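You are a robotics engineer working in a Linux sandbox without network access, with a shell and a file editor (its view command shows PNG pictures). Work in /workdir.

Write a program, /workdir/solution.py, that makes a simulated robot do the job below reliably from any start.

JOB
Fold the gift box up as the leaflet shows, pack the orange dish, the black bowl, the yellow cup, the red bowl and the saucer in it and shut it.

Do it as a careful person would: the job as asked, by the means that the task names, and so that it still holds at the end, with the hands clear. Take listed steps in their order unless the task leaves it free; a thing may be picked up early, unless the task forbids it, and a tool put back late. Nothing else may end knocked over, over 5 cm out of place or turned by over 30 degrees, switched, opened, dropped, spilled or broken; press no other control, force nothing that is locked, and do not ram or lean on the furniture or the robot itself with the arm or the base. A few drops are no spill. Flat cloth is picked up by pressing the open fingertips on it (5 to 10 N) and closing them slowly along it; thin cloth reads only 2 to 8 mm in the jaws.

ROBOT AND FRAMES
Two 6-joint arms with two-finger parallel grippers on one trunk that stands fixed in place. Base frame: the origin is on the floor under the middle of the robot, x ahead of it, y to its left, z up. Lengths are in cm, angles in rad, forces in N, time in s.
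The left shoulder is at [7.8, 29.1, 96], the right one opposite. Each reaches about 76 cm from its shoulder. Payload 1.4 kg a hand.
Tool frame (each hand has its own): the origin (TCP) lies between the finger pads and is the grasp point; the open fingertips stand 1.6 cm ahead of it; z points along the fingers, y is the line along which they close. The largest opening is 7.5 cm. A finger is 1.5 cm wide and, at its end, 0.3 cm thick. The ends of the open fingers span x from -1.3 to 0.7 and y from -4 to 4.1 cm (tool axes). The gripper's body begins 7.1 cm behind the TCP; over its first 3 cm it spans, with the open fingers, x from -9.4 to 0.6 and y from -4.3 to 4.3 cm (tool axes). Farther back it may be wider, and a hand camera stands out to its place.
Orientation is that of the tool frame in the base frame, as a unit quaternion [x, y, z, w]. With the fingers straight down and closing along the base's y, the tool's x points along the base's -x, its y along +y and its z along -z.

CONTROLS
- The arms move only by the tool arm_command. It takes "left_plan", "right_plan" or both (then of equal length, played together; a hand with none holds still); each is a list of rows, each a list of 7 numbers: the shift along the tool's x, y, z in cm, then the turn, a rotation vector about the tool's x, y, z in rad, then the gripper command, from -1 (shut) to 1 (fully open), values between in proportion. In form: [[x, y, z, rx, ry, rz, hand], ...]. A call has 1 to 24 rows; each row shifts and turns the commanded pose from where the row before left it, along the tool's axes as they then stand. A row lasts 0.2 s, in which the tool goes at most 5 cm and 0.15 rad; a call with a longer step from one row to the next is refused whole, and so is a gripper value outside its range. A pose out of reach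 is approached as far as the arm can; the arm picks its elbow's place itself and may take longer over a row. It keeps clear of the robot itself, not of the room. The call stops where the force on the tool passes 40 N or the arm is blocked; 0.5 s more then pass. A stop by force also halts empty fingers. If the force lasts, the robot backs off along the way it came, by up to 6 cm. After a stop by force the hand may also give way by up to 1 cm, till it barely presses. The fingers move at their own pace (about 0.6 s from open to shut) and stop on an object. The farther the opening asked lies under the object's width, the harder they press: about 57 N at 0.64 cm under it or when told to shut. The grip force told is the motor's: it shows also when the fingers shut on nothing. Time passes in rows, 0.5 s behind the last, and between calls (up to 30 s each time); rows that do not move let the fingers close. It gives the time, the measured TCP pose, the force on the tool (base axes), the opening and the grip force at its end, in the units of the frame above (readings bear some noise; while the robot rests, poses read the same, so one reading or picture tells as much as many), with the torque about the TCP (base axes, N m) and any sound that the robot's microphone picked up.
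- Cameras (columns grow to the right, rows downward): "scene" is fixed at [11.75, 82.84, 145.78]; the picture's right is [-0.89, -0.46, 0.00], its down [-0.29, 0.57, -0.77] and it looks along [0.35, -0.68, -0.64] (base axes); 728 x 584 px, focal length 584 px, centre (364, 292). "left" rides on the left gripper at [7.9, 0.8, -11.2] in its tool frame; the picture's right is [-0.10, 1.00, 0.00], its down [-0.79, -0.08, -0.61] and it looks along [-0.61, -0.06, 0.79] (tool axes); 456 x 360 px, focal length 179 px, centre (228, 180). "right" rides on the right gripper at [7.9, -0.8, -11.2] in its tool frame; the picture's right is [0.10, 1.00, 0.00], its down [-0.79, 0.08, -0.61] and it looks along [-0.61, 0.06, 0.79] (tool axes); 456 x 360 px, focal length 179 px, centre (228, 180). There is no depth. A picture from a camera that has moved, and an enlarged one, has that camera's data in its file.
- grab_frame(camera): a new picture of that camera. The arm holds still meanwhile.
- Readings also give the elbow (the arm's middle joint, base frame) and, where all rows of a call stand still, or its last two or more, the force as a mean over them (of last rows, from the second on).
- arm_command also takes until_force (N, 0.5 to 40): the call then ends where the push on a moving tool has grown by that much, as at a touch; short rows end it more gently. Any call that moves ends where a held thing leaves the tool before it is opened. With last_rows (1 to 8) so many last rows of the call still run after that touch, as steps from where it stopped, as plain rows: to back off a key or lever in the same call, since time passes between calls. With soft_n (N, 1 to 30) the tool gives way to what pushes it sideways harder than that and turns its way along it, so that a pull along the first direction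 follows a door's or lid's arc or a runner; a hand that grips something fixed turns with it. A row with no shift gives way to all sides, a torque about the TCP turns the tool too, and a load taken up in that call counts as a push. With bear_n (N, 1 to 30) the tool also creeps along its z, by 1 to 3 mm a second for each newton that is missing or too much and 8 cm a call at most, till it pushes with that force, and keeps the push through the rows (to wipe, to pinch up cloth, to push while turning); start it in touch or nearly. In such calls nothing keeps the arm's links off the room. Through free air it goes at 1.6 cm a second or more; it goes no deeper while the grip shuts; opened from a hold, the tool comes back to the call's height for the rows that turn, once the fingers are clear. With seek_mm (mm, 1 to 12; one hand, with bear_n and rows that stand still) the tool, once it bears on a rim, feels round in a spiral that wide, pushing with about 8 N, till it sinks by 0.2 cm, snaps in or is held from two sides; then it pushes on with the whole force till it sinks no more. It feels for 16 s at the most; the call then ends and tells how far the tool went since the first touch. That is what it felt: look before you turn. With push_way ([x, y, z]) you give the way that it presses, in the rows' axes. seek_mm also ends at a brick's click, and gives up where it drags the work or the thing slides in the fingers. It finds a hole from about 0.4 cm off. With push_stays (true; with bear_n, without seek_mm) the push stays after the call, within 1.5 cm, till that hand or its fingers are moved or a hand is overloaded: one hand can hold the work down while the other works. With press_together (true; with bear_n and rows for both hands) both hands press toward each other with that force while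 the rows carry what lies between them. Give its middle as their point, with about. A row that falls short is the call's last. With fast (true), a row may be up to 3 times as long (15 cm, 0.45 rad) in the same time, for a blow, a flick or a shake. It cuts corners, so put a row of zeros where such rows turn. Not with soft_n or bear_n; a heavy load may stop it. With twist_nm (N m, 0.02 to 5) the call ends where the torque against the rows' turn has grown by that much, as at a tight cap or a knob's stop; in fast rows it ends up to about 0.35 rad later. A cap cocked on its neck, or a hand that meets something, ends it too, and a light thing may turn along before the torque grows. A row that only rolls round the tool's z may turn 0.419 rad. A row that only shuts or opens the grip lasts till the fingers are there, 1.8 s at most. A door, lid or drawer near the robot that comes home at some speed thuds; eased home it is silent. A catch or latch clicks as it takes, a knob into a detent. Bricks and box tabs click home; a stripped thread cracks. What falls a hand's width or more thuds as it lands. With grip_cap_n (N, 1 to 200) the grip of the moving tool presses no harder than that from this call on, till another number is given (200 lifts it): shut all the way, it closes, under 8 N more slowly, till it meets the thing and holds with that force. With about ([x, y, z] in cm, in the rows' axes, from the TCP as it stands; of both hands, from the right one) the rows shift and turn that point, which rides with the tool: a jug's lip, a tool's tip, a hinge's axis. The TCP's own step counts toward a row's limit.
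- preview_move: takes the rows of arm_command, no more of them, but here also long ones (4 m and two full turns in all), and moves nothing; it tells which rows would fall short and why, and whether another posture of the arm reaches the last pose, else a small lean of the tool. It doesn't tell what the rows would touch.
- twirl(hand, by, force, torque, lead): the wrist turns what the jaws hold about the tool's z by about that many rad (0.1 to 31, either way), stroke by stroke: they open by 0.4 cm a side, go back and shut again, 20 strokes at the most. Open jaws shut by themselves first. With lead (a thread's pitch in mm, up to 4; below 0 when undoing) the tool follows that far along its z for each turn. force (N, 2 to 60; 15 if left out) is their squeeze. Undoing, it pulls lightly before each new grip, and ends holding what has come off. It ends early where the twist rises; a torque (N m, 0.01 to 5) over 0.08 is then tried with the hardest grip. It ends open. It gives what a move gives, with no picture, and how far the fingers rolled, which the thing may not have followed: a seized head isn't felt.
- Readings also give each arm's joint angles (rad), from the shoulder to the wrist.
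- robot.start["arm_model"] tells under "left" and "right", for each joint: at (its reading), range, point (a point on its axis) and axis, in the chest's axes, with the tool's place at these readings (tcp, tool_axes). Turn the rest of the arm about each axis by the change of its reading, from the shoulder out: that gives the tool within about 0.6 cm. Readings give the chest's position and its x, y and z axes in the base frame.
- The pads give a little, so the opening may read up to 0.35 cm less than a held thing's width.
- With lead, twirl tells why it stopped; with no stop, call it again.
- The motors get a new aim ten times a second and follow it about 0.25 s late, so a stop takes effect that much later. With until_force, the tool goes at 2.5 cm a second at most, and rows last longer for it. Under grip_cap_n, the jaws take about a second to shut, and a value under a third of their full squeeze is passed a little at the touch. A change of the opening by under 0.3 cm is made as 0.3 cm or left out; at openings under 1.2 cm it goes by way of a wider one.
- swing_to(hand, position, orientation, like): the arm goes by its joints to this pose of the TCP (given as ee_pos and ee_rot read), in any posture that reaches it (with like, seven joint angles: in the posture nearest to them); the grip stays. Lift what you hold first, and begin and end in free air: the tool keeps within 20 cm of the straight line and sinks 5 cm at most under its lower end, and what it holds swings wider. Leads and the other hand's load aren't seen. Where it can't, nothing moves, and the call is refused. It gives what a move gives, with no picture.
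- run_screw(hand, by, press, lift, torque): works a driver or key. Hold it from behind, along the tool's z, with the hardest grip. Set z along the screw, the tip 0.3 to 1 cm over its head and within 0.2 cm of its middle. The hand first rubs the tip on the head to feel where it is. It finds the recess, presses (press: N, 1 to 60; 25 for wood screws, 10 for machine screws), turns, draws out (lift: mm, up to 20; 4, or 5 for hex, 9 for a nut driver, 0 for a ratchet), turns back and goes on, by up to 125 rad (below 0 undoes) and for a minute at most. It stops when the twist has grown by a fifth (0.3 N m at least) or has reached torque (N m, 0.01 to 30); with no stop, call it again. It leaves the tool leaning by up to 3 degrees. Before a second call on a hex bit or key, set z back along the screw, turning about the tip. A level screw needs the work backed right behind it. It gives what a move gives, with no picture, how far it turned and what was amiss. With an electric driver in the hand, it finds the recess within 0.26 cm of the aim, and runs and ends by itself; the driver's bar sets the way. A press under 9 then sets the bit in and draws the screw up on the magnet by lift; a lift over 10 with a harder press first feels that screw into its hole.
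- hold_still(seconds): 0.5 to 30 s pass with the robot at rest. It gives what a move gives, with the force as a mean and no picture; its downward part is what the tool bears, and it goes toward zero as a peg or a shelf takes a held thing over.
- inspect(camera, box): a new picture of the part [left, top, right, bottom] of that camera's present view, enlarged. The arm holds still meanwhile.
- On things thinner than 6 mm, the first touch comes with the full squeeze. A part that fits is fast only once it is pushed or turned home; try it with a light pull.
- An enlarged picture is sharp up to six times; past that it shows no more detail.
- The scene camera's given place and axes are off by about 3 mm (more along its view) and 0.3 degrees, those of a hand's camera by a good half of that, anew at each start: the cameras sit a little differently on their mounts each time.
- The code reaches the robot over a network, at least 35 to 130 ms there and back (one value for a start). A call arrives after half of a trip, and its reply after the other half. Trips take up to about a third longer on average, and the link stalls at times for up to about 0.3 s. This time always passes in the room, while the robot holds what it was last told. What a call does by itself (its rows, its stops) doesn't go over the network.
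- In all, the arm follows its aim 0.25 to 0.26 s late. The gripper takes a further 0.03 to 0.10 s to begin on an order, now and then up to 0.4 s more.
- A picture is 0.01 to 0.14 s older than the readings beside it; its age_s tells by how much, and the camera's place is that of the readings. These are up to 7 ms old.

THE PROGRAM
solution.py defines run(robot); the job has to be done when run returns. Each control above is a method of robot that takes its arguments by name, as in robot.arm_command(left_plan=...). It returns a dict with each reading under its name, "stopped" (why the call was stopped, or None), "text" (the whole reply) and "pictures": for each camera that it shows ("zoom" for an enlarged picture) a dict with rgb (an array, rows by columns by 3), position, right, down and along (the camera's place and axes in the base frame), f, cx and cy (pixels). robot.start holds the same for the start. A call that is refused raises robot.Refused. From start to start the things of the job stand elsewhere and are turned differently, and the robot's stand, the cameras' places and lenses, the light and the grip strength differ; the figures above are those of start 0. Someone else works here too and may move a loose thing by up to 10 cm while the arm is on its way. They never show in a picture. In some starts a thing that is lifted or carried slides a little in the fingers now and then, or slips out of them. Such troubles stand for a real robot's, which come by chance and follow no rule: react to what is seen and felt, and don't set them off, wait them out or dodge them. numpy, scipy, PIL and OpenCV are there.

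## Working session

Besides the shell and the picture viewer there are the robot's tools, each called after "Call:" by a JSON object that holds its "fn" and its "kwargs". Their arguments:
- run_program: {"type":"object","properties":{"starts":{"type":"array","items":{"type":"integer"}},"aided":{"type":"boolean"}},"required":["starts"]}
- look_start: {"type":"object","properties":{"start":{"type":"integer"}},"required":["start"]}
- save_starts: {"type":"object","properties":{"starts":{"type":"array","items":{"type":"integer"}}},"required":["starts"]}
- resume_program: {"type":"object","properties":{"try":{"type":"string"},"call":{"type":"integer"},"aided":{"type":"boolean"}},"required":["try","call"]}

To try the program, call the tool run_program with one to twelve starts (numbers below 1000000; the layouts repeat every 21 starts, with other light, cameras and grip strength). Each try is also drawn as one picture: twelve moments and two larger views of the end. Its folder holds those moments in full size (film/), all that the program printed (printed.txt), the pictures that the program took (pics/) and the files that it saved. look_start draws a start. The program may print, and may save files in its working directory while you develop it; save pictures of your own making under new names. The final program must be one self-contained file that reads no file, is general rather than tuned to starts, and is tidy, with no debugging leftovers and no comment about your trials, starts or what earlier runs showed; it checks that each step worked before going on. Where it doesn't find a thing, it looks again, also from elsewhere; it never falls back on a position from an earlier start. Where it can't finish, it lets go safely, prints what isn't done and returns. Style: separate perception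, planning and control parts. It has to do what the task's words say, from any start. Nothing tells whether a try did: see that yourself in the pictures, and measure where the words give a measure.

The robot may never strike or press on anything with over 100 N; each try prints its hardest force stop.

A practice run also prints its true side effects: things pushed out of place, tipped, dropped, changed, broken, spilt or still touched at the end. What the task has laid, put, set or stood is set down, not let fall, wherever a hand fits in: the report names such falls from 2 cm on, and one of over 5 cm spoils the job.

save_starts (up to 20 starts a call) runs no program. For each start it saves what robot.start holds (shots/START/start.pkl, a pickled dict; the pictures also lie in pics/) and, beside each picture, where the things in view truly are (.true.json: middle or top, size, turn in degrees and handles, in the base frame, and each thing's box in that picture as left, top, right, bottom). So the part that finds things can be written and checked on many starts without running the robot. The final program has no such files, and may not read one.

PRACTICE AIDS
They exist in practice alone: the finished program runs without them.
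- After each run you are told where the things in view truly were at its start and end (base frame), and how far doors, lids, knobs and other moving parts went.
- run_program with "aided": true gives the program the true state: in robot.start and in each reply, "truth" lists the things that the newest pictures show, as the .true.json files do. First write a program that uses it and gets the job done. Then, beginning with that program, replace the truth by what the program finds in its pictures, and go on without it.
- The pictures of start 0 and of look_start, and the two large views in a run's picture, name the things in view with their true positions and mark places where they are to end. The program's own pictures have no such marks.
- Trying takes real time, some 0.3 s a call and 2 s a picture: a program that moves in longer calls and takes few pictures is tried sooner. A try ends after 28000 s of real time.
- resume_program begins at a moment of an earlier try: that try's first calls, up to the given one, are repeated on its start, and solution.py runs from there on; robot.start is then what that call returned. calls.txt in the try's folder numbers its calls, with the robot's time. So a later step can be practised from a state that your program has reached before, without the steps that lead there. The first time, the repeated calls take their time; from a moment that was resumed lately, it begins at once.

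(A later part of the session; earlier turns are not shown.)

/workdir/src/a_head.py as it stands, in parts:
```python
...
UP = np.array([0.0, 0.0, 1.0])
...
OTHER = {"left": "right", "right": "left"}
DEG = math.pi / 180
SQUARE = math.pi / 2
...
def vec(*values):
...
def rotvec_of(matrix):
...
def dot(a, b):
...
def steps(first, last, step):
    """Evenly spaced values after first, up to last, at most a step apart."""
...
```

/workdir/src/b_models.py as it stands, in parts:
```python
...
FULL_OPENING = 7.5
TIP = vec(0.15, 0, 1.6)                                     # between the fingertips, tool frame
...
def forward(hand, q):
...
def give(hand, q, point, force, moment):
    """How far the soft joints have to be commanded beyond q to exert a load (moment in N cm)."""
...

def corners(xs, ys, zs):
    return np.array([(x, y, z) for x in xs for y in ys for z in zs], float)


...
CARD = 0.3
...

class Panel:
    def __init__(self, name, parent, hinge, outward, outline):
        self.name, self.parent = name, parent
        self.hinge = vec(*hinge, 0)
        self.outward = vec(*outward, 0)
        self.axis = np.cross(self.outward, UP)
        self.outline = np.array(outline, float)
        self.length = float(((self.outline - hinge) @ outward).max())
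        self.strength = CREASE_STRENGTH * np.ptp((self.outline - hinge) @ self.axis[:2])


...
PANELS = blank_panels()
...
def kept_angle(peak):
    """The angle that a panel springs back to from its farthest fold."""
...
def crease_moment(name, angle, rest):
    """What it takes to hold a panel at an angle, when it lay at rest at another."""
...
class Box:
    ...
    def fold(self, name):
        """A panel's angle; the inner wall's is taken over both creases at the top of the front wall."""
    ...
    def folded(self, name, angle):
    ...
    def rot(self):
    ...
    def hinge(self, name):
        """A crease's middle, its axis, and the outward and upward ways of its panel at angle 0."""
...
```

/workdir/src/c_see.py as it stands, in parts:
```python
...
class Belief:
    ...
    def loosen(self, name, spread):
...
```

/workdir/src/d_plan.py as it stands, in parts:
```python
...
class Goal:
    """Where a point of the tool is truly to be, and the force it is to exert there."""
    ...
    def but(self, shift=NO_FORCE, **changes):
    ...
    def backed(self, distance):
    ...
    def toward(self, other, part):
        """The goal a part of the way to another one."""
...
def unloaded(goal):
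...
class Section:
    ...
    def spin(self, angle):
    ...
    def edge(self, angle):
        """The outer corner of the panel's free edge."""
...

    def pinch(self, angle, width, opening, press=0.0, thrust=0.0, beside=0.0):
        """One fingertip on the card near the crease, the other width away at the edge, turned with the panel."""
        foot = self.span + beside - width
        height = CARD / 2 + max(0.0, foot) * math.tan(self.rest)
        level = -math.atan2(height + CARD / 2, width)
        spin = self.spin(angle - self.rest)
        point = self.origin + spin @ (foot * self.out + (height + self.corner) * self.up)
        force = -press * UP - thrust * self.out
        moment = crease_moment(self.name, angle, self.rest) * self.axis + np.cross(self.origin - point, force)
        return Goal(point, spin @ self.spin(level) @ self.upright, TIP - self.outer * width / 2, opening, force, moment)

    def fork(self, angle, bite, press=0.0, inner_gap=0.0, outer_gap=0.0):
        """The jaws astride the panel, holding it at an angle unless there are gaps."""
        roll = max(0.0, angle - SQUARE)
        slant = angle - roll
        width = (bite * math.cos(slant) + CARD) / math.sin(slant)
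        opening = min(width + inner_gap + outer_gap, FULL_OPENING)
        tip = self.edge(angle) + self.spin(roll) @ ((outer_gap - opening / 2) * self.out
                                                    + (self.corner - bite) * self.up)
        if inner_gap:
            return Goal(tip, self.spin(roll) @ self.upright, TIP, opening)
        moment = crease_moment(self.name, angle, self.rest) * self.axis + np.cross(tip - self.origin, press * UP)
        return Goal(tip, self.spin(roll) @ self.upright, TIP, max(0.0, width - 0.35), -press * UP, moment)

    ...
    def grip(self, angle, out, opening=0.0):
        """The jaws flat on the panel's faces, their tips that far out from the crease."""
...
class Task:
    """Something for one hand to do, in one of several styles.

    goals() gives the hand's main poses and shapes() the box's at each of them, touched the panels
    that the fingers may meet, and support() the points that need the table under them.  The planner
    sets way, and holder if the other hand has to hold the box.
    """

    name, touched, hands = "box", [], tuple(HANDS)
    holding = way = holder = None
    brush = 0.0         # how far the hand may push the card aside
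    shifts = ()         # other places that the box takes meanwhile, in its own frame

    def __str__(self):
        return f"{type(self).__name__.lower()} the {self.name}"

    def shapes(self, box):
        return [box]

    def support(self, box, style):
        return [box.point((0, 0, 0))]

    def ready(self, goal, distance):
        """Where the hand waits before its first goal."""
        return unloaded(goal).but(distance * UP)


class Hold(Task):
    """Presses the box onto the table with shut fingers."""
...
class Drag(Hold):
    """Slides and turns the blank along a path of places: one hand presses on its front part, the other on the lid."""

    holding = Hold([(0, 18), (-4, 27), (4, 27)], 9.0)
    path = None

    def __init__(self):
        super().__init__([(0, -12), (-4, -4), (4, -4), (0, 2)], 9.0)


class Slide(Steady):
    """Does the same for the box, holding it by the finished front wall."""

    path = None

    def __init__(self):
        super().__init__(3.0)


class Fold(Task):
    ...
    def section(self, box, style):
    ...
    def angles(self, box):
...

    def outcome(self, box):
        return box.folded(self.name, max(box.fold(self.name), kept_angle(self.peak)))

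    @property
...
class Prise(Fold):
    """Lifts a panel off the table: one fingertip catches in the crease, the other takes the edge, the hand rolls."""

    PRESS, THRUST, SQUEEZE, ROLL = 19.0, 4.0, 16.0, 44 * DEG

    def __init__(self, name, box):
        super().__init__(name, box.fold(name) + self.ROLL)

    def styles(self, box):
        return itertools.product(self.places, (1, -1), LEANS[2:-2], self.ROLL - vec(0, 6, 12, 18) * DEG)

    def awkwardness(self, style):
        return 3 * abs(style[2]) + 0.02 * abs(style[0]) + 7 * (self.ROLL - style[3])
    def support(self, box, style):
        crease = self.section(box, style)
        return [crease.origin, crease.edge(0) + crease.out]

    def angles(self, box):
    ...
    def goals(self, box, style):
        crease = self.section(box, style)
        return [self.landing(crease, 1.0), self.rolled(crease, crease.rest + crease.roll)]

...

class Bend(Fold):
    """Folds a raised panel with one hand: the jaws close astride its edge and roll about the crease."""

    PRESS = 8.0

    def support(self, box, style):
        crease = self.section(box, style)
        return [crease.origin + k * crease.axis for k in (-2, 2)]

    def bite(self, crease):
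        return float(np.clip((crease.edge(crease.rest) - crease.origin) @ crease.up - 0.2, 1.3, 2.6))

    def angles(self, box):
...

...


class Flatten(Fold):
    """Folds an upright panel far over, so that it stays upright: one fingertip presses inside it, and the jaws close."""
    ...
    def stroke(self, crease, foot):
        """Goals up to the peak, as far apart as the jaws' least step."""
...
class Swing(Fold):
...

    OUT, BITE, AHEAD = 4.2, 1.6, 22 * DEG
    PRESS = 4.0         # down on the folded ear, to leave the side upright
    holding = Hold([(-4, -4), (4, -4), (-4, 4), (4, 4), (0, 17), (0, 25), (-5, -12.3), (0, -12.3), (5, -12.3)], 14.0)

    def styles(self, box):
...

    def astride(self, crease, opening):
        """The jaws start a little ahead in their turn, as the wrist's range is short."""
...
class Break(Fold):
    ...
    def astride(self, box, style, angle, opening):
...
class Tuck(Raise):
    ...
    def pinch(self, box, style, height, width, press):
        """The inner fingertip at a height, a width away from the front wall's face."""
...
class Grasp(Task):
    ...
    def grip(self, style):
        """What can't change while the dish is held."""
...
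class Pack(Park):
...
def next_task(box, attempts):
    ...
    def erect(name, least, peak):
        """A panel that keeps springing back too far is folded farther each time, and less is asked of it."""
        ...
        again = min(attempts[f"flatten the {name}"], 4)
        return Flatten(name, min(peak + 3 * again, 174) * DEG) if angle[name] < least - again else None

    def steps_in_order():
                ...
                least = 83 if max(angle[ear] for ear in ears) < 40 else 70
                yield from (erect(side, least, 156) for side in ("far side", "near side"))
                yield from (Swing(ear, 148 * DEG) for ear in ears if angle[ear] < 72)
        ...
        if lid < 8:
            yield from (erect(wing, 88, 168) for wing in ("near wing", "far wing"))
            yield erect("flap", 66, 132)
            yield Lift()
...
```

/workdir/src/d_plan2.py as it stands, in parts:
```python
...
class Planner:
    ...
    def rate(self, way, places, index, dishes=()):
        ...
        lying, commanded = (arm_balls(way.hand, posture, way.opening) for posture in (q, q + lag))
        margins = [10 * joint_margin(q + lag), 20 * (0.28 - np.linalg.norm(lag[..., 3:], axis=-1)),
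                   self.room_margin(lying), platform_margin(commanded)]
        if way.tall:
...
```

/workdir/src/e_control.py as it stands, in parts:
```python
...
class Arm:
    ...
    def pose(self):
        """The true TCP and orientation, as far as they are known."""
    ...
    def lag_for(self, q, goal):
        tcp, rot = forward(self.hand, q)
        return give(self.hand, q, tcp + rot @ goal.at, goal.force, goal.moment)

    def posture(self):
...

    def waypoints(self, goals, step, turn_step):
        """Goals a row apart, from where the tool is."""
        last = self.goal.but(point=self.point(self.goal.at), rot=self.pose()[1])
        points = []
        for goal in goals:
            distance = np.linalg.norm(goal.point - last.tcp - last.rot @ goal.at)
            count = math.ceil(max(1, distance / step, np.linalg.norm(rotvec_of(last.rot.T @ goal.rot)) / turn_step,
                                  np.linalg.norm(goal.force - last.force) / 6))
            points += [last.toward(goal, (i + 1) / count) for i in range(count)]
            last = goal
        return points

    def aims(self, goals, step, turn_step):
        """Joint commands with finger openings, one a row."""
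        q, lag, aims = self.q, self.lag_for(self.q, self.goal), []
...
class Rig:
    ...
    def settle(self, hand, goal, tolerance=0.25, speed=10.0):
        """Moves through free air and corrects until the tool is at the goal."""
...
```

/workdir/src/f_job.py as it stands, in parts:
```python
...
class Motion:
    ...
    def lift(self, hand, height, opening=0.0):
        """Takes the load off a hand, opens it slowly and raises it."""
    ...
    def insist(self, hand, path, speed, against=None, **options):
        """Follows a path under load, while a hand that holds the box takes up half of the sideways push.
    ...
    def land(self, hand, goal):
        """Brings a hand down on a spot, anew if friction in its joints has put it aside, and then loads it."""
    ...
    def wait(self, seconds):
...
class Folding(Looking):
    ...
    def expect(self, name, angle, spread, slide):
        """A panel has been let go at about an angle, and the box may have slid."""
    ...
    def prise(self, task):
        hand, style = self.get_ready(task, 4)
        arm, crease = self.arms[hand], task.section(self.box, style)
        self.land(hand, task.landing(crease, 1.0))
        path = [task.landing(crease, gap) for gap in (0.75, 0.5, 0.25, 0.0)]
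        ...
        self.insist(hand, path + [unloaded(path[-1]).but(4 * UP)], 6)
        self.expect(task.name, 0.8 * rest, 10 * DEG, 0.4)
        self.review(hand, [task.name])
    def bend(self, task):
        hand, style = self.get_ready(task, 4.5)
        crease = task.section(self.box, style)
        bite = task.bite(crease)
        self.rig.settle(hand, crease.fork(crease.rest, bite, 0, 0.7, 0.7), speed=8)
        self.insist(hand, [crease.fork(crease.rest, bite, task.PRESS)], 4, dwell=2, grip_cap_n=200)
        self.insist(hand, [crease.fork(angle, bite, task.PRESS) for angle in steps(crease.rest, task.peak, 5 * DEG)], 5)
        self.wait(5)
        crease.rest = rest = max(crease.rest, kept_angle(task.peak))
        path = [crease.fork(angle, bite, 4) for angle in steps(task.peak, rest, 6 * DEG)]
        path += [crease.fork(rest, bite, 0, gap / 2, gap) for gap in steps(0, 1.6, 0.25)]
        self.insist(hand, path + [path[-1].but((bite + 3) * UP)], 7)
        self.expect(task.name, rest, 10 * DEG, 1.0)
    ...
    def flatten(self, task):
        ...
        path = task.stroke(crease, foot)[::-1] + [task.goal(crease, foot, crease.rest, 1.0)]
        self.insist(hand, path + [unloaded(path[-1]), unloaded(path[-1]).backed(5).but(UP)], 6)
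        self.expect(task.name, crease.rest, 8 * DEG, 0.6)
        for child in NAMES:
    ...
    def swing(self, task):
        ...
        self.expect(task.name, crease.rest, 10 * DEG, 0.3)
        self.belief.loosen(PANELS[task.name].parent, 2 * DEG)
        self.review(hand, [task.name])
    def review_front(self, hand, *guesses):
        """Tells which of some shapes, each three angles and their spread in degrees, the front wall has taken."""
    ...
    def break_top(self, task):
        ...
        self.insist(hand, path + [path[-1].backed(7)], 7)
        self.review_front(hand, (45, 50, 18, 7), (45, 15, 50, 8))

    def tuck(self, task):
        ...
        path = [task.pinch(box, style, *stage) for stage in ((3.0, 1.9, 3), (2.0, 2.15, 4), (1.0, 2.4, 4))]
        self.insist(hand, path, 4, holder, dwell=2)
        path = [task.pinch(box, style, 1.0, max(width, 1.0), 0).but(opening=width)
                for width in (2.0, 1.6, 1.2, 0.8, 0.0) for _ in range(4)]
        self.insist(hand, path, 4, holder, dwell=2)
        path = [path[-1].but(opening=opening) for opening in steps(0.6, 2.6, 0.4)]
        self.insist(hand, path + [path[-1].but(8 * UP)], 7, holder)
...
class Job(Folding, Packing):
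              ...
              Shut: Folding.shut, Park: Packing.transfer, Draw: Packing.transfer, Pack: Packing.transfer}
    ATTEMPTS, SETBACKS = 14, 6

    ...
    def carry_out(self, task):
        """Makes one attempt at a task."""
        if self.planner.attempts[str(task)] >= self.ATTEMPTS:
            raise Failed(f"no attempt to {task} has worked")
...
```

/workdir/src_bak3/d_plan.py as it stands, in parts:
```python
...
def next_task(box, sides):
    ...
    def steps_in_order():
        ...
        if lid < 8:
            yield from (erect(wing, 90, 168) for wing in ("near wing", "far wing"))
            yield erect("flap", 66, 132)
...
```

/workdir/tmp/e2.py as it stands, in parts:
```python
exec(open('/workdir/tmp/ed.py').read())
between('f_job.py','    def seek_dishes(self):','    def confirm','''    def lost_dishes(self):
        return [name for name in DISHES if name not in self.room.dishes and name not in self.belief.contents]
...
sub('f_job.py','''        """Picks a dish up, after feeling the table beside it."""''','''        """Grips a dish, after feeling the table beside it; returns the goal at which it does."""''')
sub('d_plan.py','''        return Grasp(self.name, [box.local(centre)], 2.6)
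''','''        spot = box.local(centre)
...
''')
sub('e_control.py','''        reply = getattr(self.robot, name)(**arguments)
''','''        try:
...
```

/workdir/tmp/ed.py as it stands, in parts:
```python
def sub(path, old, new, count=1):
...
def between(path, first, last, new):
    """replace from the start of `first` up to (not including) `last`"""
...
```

```bash
cd /workdir; awk '/^class Belief/,0' src/c_see.py
```

```text
class Belief:
    """Joint estimate, with covariance, of the box and of the errors of arms and scene camera.

    An arm's part holds joint offsets (6), a shift (3), sag under its own weight (3), give under
    load (6) and a local remainder (6) that fades as the arm moves on.
    """

    ARM = {"left": slice(0, 24), "right": slice(24, 48)}
    SCENE = slice(48, 54)
    INDEX = {name: 54 + i for i, name in enumerate(["x", "y", "yaw"] + NAMES[1:])}
    LOCAL_SPREAD = np.repeat([0.13, 0.004], 3)

    def __init__(self):
        arm = np.concatenate([[0.01] * 3, [0.05] * 3, [1.0] * 3, [0.02] * 3, [0.06] * 6, self.LOCAL_SPREAD])
        spread = np.concatenate([arm, arm, [0.35] * 3, [0.005] * 3, [9, 10, 0.35], [0.003] * 14])
        self.mean = np.zeros(len(spread))
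        self.mean[self.INDEX["x"]] = 43.0       # the box is first looked for in front of the robot
        self.cov = np.diag(spread ** 2)
        self.locked, self.contents = False, {}
        for part in self.ARM.values():
            self.mean[part][12:18] = 0.1
            self.tie_shift_to_offsets(part)

    def tie_shift_to_offsets(self, part):
        """The readings place a downward tool to about a centimetre, whatever its turn's error."""
        hand = "left" if part.start == 0 else "right"
        q = inverse(hand, vec(40, 15 * HANDS[hand], TABLE + 8), np.diag([-1.0, 1, -1]))
        rows = self.arm_twist(hand, q, np.zeros(6))[:3]
        gain = self.cov @ rows.T @ np.linalg.inv(rows @ self.cov @ rows.T + 0.7 ** 2 * np.eye(3))
        self.cov = self.cov - gain @ rows @ self.cov

    def arm_twist(self, hand, q, strain):
        """The matrix that gives, from the state, the twist of the true tool from the read one."""
        tcp, rot, (shoulder, elbow, pitch, wrist) = arm_chain(hand, q)
        jac = jacobian(hand, q, tcp)
        out = rz(-HANDS[hand] * q[0])[:, 0]
        levers = vec((pitch + 0.5 * elbow - 1.5 * shoulder) @ out / 50 - 1, (pitch - elbow) @ out / 25 - 1,
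                     (wrist + 3 * rot[:, 2] - pitch) @ out / 10)
        matrix = np.zeros((6, len(self.mean)))
        matrix[:, self.ARM[hand]] = np.hstack([jac, np.eye(6, 3), jac[:, 1:4] * levers, -jac * strain, np.eye(6)])
        return matrix

    def arm_moved(self, hand, joint_change):
        local = np.arange(self.ARM[hand].stop - 6, self.ARM[hand].stop)
        keep = math.exp(-np.linalg.norm(joint_change * vec(2, 2, 2, 1, 1, 0.5)) / 1.0)
        self.mean[local] *= keep
        self.cov[local] *= keep
        self.cov[:, local] *= keep
        self.cov[local, local] += (1 - keep ** 2) * self.LOCAL_SPREAD ** 2

    @property
    def box(self):
        value = {name: float(self.mean[i]) for name, i in self.INDEX.items()}
        return Box(value.pop("x"), value.pop("y"), value.pop("yaw"), value, self.locked, self.contents)

    def spread(self, name):
        return math.sqrt(self.cov[self.INDEX[name], self.INDEX[name]])

    def unsure(self):
        return [name for name in NAMES[1:] if self.spread(name) > 0.06]

    def expect(self, name, value, spread):
        """Starts a quantity anew from a guess."""
        i = self.INDEX[name]
        self.mean[i], self.cov[i], self.cov[:, i] = value, 0, 0
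        self.cov[i, i] = spread ** 2

    def loosen(self, name, spread):
        self.cov[self.INDEX[name], self.INDEX[name]] += spread ** 2

    def loosen_place(self, shift):
        for name, spread in (("x", shift), ("y", shift), ("yaw", shift / 12)):
            self.loosen(name, spread)

    def slid(self, place):
        """The box has been taken to about a place."""
        for name, value, spread in zip(("x", "y", "yaw"), place, (1.0, 1.0, 0.08)):
            self.expect(name, value, spread)

    def lock(self):
        """The tabs have clicked home, which squares the sides and the front ears."""
        self.locked = True
        for side, part in itertools.product(("near", "far"), ("side", "front ear")):
            self.expect(f"{side} {part}", 89 * DEG, 1.5 * DEG)

    def search(self, view, seed=0):
        """Moves the estimate to where the card's silhouette fits the picture, however far that is."""
        view.correct(self.mean)
        box, generator = self.box, np.random.default_rng(seed)
        points, signs = silhouette_points(box, view)
        likeness = np.tanh(2 * np.log(rough_card_likeness(view.log) / 0.25 + 1e-3)) * (view.hidden == 0)
        rows = np.vstack([view.twist_per_state, np.eye(len(self.mean))[[self.INDEX[k] for k in ("x", "y", "yaw")]]])
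        prior = rows @ self.cov @ rows.T + 1e-10 * np.eye(9)
        root, mean, cov = np.linalg.cholesky(prior), np.zeros(9), 2.5 * np.eye(9)
        for count in (1200, 500, 400, 300, 300, 300, 300):
            draws = generator.multivariate_normal(mean, cov, count)
            scores = silhouette_scores(box, view, points, signs, likeness.astype(np.float32), draws @ root.T)
            best = draws[np.argsort(dot(draws, draws) - scores)[:35]]
            mean, cov = best.mean(0), 1.2 * np.cov(best.T) + 0.1 * cov
        self.mean = self.mean + self.cov @ rows.T @ np.linalg.solve(prior, root @ mean)

    def rim_rows(self, box, view, span, wanted):
        """Linearised equations from a view, and the counts of matched and of visible rim points."""
        reach = int(np.clip(span * view.f / np.linalg.norm(view.at - box.point(UP)), 2, 40))
        index, points, across, miss, weight = match_rims(box, view, reach, wanted)
        pixels, depth = view.project(points)
        lateral = dot(across, pixels - view.centre)
        grad = np.column_stack([view.f * across, -lateral]) / depth[:, None] @ view.rot.T
        rows = np.hstack([-grad, np.cross(grad, points - view.moved_pivot)]) @ view.twist_per_state
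        rows[:, self.INDEX["x"]], rows[:, self.INDEX["y"]] = grad[:, 0], grad[:, 1]
        rows[:, self.INDEX["yaw"]] = np.cross(points - box.point(UP), grad)[:, 2]
        frames = box.frames()
        for name in NAMES[1:]:
            rot, shift = frames[name]
            moment = np.cross(points - rot @ PANELS[name].hinge - shift, grad) @ (rot @ PANELS[name].axis)
            rows[:, self.INDEX[name]] = moment * CARRIED[name][RIM_PANEL[index]]
        noise = np.hypot(0.5, 0.06 * view.f / depth)
        cut = RIM_CREASE[index] == 0
        matched = cut & (weight > 0.3) & (np.abs(miss) < 2.5 * noise)
        return rows / noise[:, None], miss / noise, weight, np.maximum(1, 0.3 * reach / noise), matched.sum(), cut.sum()

    def fit(self, view, prior, span, wanted=None):
        """Draws the model onto the edges that lie within span cm of it."""
        precision = np.linalg.inv(self.cov)
        spans = [span]
        while spans[-1] > 0.26:
            spans.append(max(0.25, spans[-1] * 0.75))
        for span in [spans[0]] + spans + [0.25]:
            view.correct(self.mean)
            rows, miss, weight, width, matched, visible = self.rim_rows(self.box, view, span, wanted)
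            step = np.zeros(len(prior))
            for _ in range(3):
                trust = 0.25 * weight * np.minimum(width, 3) / (width ** 2 + (miss - rows @ step) ** 2)
                normal = (rows.T * trust) @ rows + precision
                step = np.linalg.solve(normal, (rows.T * trust) @ miss + precision @ (prior - self.mean))
            self.mean = self.mean + step
        view.correct(self.mean)
        cov = np.linalg.inv(normal)
        return Fit(self.mean, (cov + cov.T) / 2, matched, visible, (self.mean - prior) @ precision @ (self.mean - prior))

    def scan(self, view, name, known):
        """Tries the angles of one crease and takes the best supported."""
        i, box = self.INDEX[name], self.box
        step = 0.22 / max(4.0, PANELS[name].length * (3 if name in ("back wall", "front wall") else 1))
        angles = np.arange(-0.25, 2.2, step)
        scores = [rim_support(box.copy(**{name: a}), view, CARRIED[name] & known)
                  - 2 * math.log1p(((a - self.mean[i]) / self.spread(name)) ** 2 / 4) for a in angles]
        self.mean[i] = angles[int(np.argmax(scores))]

    def attempt(self, view, prior, span):
        """Fits the panels whose angles are known, then finds the others one by one."""
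        unsure = self.unsure()

        def known():
            return ~np.any([CARRIED[name] for name in unsure] + [np.zeros(len(NAMES), bool)], 0)

        view.correct(self.mean)
        learn_card_colour(self.box, view)
        fit = self.fit(view, prior, span, known())
        if not unsure:
            return fit
        while unsure:
            self.scan(view, unsure.pop(0), known())
        return self.fit(view, prior, 0.5)

    def update(self, view, least_share=0.7):
        """Takes in a picture.  Where it doesn't show the box as believed, nothing changes."""
        prior, fits = self.mean.copy(), []
        for seed in range(4):
            self.mean = prior.copy()
            if seed:
                self.search(view, seed)
            fits.append(self.attempt(view, prior, (0.8, 0.8, 1.3, 0.5)[seed]))
            if fits[-1].share > 0.88 and fits[-1].surprise < 25 and (seed or fits[-1].matched > 120):
                break
        best = self.last_fit = max(fits, key=lambda fit: fit.merit)
        good = best.matched >= 30 and best.share >= least_share and best.surprise < 80
        self.mean, self.cov = (best.mean, best.cov) if good else (prior, self.cov)
        view.correct(self.mean)
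        return good

    def expect_angles(self, box, spreads):
        """Starts some creases anew from those of a box."""
        for name, spread in spreads.items():
            self.expect(name, box.angles[name], spread)

    def recognise(self, view, guesses):
        """Takes in a picture under the best of several guesses, each a box with the spreads of some creases."""
        before, results = (self.mean, self.cov), []
        for guess in guesses:
            self.mean, self.cov = before[0].copy(), before[1].copy()
            self.expect_angles(*guess)
            if self.update(view):
                results.append(self.last_fit)
        if results:
            self.last_fit = max(results, key=lambda fit: fit.merit)
        self.mean, self.cov = (self.last_fit.mean, self.last_fit.cov) if results else before
        view.correct(self.mean)
        return bool(results)

    def find_again(self, view):
        """Takes in a picture that shows the box clearly, though some way from where it was believed to be."""
        before = self.mean.copy(), self.cov.copy()
        self.loosen_place(5.0)
        if self.update(view, 0.8) and self.last_fit.matched >= 70:
            return True
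        self.mean, self.cov = before
        view.correct(self.mean)
        return False
```

```bash
cd /workdir; rm -rf src_bak1 src_bak2; cp -r src src_bak4; cat > tmp/e1.py <<'E'
from ed import *
sub('b_models.py','''def corners(xs, ys, zs):''','''def overreach(hand, q, lag):
    """How far a command lies from the tool, as a share of the most that isn't taken for a blocked arm."""
    (tcp, rot), (aim, aim_rot) = forward(hand, q), forward(hand, q + lag)
    turned = np.arccos(np.clip((dot(rot, aim_rot).sum(-1) - 1) / 2, -1, 1))
    return np.maximum(np.linalg.norm(aim - tcp, axis=-1) / 10.5, turned / 0.34)


def corners(xs, ys, zs):''')
sub('d_plan2.py','''20 * (0.28 - np.linalg.norm(lag[..., 3:], axis=-1)),
                   self.room_margin''','''20 * (0.28 - np.linalg.norm(lag[..., 3:], axis=-1)),
                   5 * (1.25 - overreach(way.hand, q, lag)), self.room_margin''')
sub('e_control.py','''        return give(self.hand, q, tcp + rot @ goal.at, goal.force, goal.moment)
''','''        lag = give(self.hand, q, tcp + rot @ goal.at, goal.force, goal.moment)
        return lag / max(1.0, overreach(self.hand, q, lag))
''')
between('e_control.py','''    def waypoints(self''','''    def aims(''','''    def waypoints(self, goals, step, turn_step):
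        """Goals a row apart, from where the tool is; a load sets in gently, as the tool may not be in touch yet."""
        last = self.goal.but(point=self.point(self.goal.at), rot=self.pose()[1])
        for goal in goals:
            count = None
            while count != 1:
                distance = np.linalg.norm(goal.point - last.tcp - last.rot @ goal.at)
                force_step = min(6.0, 1.2 + 0.5 * np.linalg.norm(last.force))
                count = math.ceil(max(1, distance / step, np.linalg.norm(rotvec_of(last.rot.T @ goal.rot)) / turn_step,
                                      np.linalg.norm(goal.force - last.force) / force_step) - 1e-6)
                last = last.toward(goal, 1 / count)
                yield last

''')
between('d_plan.py','''    def pinch(self, angle, width, opening, press''','''    def fork(''','''    def pinch(self, angle, foot, press, thrust, gap=0.0):
        """One fingertip on the card a foot inside the crease, the other at the panel's edge or a gap beyond it."""
        point = self.origin - foot * self.out + (CARD / 2 + self.corner) * self.up
        reach = self.edge(angle) + gap * self.out - point
        width = math.hypot(reach @ self.out, reach @ self.up)
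        return Goal(point, self.spin(math.atan2(reach @ self.up, reach @ self.out)) @ self.upright,
                    TIP - self.outer * width / 2, width, -press * UP - thrust * self.out,
                    crease_moment(self.name, angle, self.rest) * self.axis)

''')
between('d_plan.py','''    @property
    def span(self):''','''    def pinch(''','')
sub('d_plan.py','''one fingertip catches in the crease, the other takes the edge, the hand rolls."""

    PRESS, THRUST, SQUEEZE, ROLL = 19.0, 4.0, 16.0, 44 * DEG
''','''one fingertip presses inside the crease, the other on the edge, and the hand rolls."""

    PRESS, THRUST, SQUEEZE = 20.0, 2.5, 11.0
    FOOT, GAP, ROLL = 1.0, 0.8, 46 * DEG
''')
between('d_plan.py','''        return [self.landing(crease, 1.0), self.rolled''','''class Bend(''','''        return [self.landing(crease, self.GAP), crease.pinch(crease.rest + crease.roll, self.FOOT, self.PRESS, self.THRUST)]

    def landing(self, crease, gap):
        """Both fingertips pressed down; the outer one bears a fifth of it, on the table a gap away from the edge."""
        goal = crease.pinch(crease.rest, self.FOOT, self.PRESS, 0.0 if gap else self.THRUST, gap)
        return goal.but(moment=-self.PRESS / 5 * goal.opening * crease.axis)


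''')
between('f_job.py','''        self.land(hand, task.landing(crease, 1.0))''','''        self.expect(task.name, 0.8 * rest''','''        self.land(hand, task.landing(crease, task.GAP))
        taken, squeezing = task.landing(crease, 0.0), crease.length - 1.2
        self.insist(hand, [taken.but(opening=squeezing)], 4, dwell=6, grip_cap_n=task.SQUEEZE)
        foot = max(0.0, task.FOOT + arm.opening + 0.15 - taken.opening)
        first = crease.pinch(crease.rest, foot, task.PRESS, task.THRUST)
        error = (arm.point(first.at) - first.point) * vec(1, 1, 0)

        def rolled(begin, end, step):
            return [crease.pinch(angle, foot, task.PRESS, task.THRUST).but(error, opening=squeezing)
                    for angle in (begin, *steps(begin, end, step))]

        angle, peak = crease.rest, crease.rest + crease.roll
        while arm.squeeze > 1.5 and angle < peak:
            begin, angle = angle, min(angle + task.ROLL / 2 + DEG, peak)
            self.insist(hand, rolled(begin, angle, 1.5 * DEG), 4)
        if arm.squeeze > 1.5:
            self.wait(4)
        crease.rest = rest = max(crease.rest, kept_angle(angle))
        path = rolled(angle, rest + 5 * DEG, 4 * DEG)
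        path += [path[-1].but(opening=min(arm.opening + gap, FULL_OPENING), force=-8 * UP) for gap in (0.0, 0.4, 0.8, 1.4)]
        self.insist(hand, path + [unloaded(path[-1]), unloaded(path[-1]).but(4 * UP)], 6)
''')
between('f_job.py','''        arm, crease = self.arms[hand], task.section(self.box, style)
        foot = task.foot(crease)''','''        self.insist(hand, path + [unloaded(path[-1]), unloaded(path[-1]).backed(5)''','''        crease = task.section(self.box, style)
        foot = task.foot(crease)
        landing = task.goal(crease, foot, crease.rest, 0.6)
        self.rig.settle(hand, unloaded(landing).but(UP), 0.2, 8)
        self.insist(hand, [unloaded(landing), landing], 4, dwell=1)
        self.insist(hand, task.stroke(crease, foot), 1.5, grip_cap_n=200, dwell=1)
        self.wait(6)
        crease.rest = max(crease.rest, task.kept)
        path = task.stroke(crease, foot)[::-1] + [task.goal(crease, foot, crease.rest, 1.0)]
''')
sub('f_job.py','''self.expect(task.name, crease.rest, 8 * DEG, 0.6)''','''self.expect(task.name, crease.rest, 8 * DEG, 1.2)''')
sub('d_plan.py','''    def outcome(self, box):
        return box.folded(self.name, max(box.fold(self.name), kept_angle(self.peak)))
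''','''    @property
    def kept(self):
        return kept_angle(min(self.peak, SIDE_LIMIT) if self.name.endswith("side") else self.peak)

    def outcome(self, box):
        return box.folded(self.name, max(box.fold(self.name), self.kept))
''')
sub('b_models.py','''

class Panel:''','''SIDE_LIMIT = 142 * DEG          # the sides fold no farther


class Panel:''')
sub('d_plan.py','''return Flatten(name, min(peak + 3 * again, 174) * DEG) if angle[name] < least - again else None''',
 '''return Flatten(name, min(peak + 3 * again, 174) * DEG) if angle[name] < least - 2 * again else None''')
sub('d_plan.py','''erect(side, least, 156)''','''erect(side, least, 162)''')
sub('d_plan.py','''erect(wing, 88, 168)''','''erect(wing, 90, 168)''')
sub('d_plan.py','''erect("flap", 66, 132)''','''erect("flap", 68, 132)''')
# swing
sub('d_plan.py','''    PRESS = 4.0         # down on the folded ear, to leave the side upright
''','''    PUSH = 2.5          # inward, since a side that is pushed outward loses some of its fold
''')
between('d_plan.py','''        crease = self.section(box, style)
        return [self.astride(crease, 3.2)] +''','''    def astride(self, crease''','''        return [self.astride(self.section(box, style), 3.2)] + [
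            self.turning(box, style, angle).but(opening=0.3) for angle in self.angles(box)[1:]]

    def turning(self, box, style, angle):
        """The ear held at an angle, with its side upright."""
        side = self.panel.parent
        goal = self.section(box.folded(side, SQUARE), style).grip(angle, self.OUT)
        return goal.but(force=-self.PUSH * box.hinge(side)[2])

''')
between('f_job.py','''        crease = task.section(self.box, style)
        self.rig.settle(hand, task.astride(crease, 3.2)''','''        self.belief.loosen(PANELS[task.name].parent, 2''','''        box, crease = self.box, task.section(self.box, style)
        self.rig.settle(hand, task.astride(crease, 3.2), 0.3, 8)
        taken, rest = crease.rest + task.AHEAD, max(crease.rest, task.kept)
        path = [task.astride(crease, 1.4), task.turning(box, style, taken).but(opening=0.6)]
        path += [task.turning(box, style, angle) for angle in (taken, *steps(taken, task.peak, 7 * DEG))]
        self.insist(hand, path, 6, grip_cap_n=200)
        self.wait(4)
        box = box.folded(task.name, rest)
        path = [task.turning(box, style, angle) for angle in steps(task.peak, rest, 7 * DEG)]
        path += [unloaded(path[-1]).but(opening=opening) for opening in steps(0.3, 2.7, 0.6)]
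        self.insist(hand, path + [path[-1].but(6 * UP)], 8)
        self.lift(OTHER[hand], 6)
        self.expect(task.name, rest, 10 * DEG, 0.3)
''')
sub('f_job.py','''self.review_front(hand, (45, 50, 18, 7), (45, 15, 50, 8))''','''self.review_front(hand, (45, 50, 18, 6))''')
sub('f_job.py','''        self.insist(hand, path, 4, holder, dwell=2)
        path = [task.pinch(box, style, 1.0, max(width, 1.0), 0).but(opening=width)
''','''        self.insist(hand, path, 4, holder, dwell=2)
        short = np.clip((self.arms[hand].point(path[-1].at) - path[-1].point)[2], 0.0, 1.0)
        self.insist(hand, [path[-1].but(-1.5 * short * UP)], 4, holder, dwell=2)
        path = [task.pinch(box, style, 1.0 - short, max(width, 1.0), 0).but(opening=width)
''')
sub('d_plan.py','''    brush = 0.0  ''','''    tries = 14
    brush = 0.0  ''')
sub('d_plan.py','''    holding = Hold([(0, 18), (-4, 27), (4, 27)], 9.0)
    path = None
''','''    holding = Hold([(0, 18), (-4, 27), (4, 27)], 9.0)
    path, tries = None, 50
''')
sub('d_plan.py','''front wall."""

    path = None
''','''front wall."""

    path, tries = None, 50
''')
sub('f_job.py','''    ATTEMPTS, SETBACKS = 14, 6''','''    SETBACKS = 6''')
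sub('f_job.py','''>= self.ATTEMPTS''','''>= task.tries''')
E
cd tmp && python3 e1.py && cd .. && grep -n "\.span\|pinch(" src/*.py | cut -c1-140; grep -n "Bend\|kept_angle" src/f_job.py | head; dev/mk.sh tmp/empty.py; OMP_NUM_THREADS=1 timeout 500 python3 tmp/p1.py q 3 | tail -5
```

```text
src/d_plan.py:68:    def pinch(self, angle, foot, press, thrust, gap=0.0):
src/d_plan.py:273:        return [self.landing(crease, self.GAP), crease.pinch(crease.rest + crease.roll, self.FOOT, self.PRESS, self.THRUST
src/d_plan.py:277:        goal = crease.pinch(crease.rest, self.FOOT, self.PRESS, 0.0 if gap else self.THRUST, gap)
src/d_plan.py:510:    def pinch(self, box, style, height, width, press):
src/f_job.py:244:        first = crease.pinch(crease.rest, foot, task.PRESS, task.THRUST)
src/f_job.py:248:            return [crease.pinch(angle, foot, task.PRESS, task.THRUST).but(error, opening=squeezing)
src/f_job.py:363:        path = [task.pinch(box, style, *stage) for stage in ((3.0, 1.9, 3), (2.0, 2.15, 4), (1.0, 2.4, 4))]
src/f_job.py:367:        path = [task.pinch(box, style, 1.0 - short, max(width, 1.0), 0).but(opening=width)
257:        crease.rest = rest = max(crease.rest, kept_angle(angle))
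272:        crease.rest = rest = max(crease.rest, kept_angle(task.peak))
349:        rest = first + kept_angle(task.peak - first)
565:    SKILLS = {Drag: Folding.drag, Slide: Folding.drag, Prise: Folding.prise, Bend: Folding.bend,
3 [51. -5.] Pr2.7 Be0.7 Pr0.5 Park red[45. 56.] [44,8,20] Pr0.3 Be0.1 Fl0.6 Fl0.9 [44,0,0] Sw0.1 Sw0.5 Sw0.1 Sw0.5 Ra0.2 Br0.5 Tu0.0 Se0.0 Pr1.6 Be0.0 Fl2.0 Pr2.1 Be0.0 Fl1.5 Pr0.8 Be0.1 Fl0.7 Li0.4 Pu0.0 o0.1 b0.2 y0.1 r0.2 s1.1 Sh0.0 53s
```

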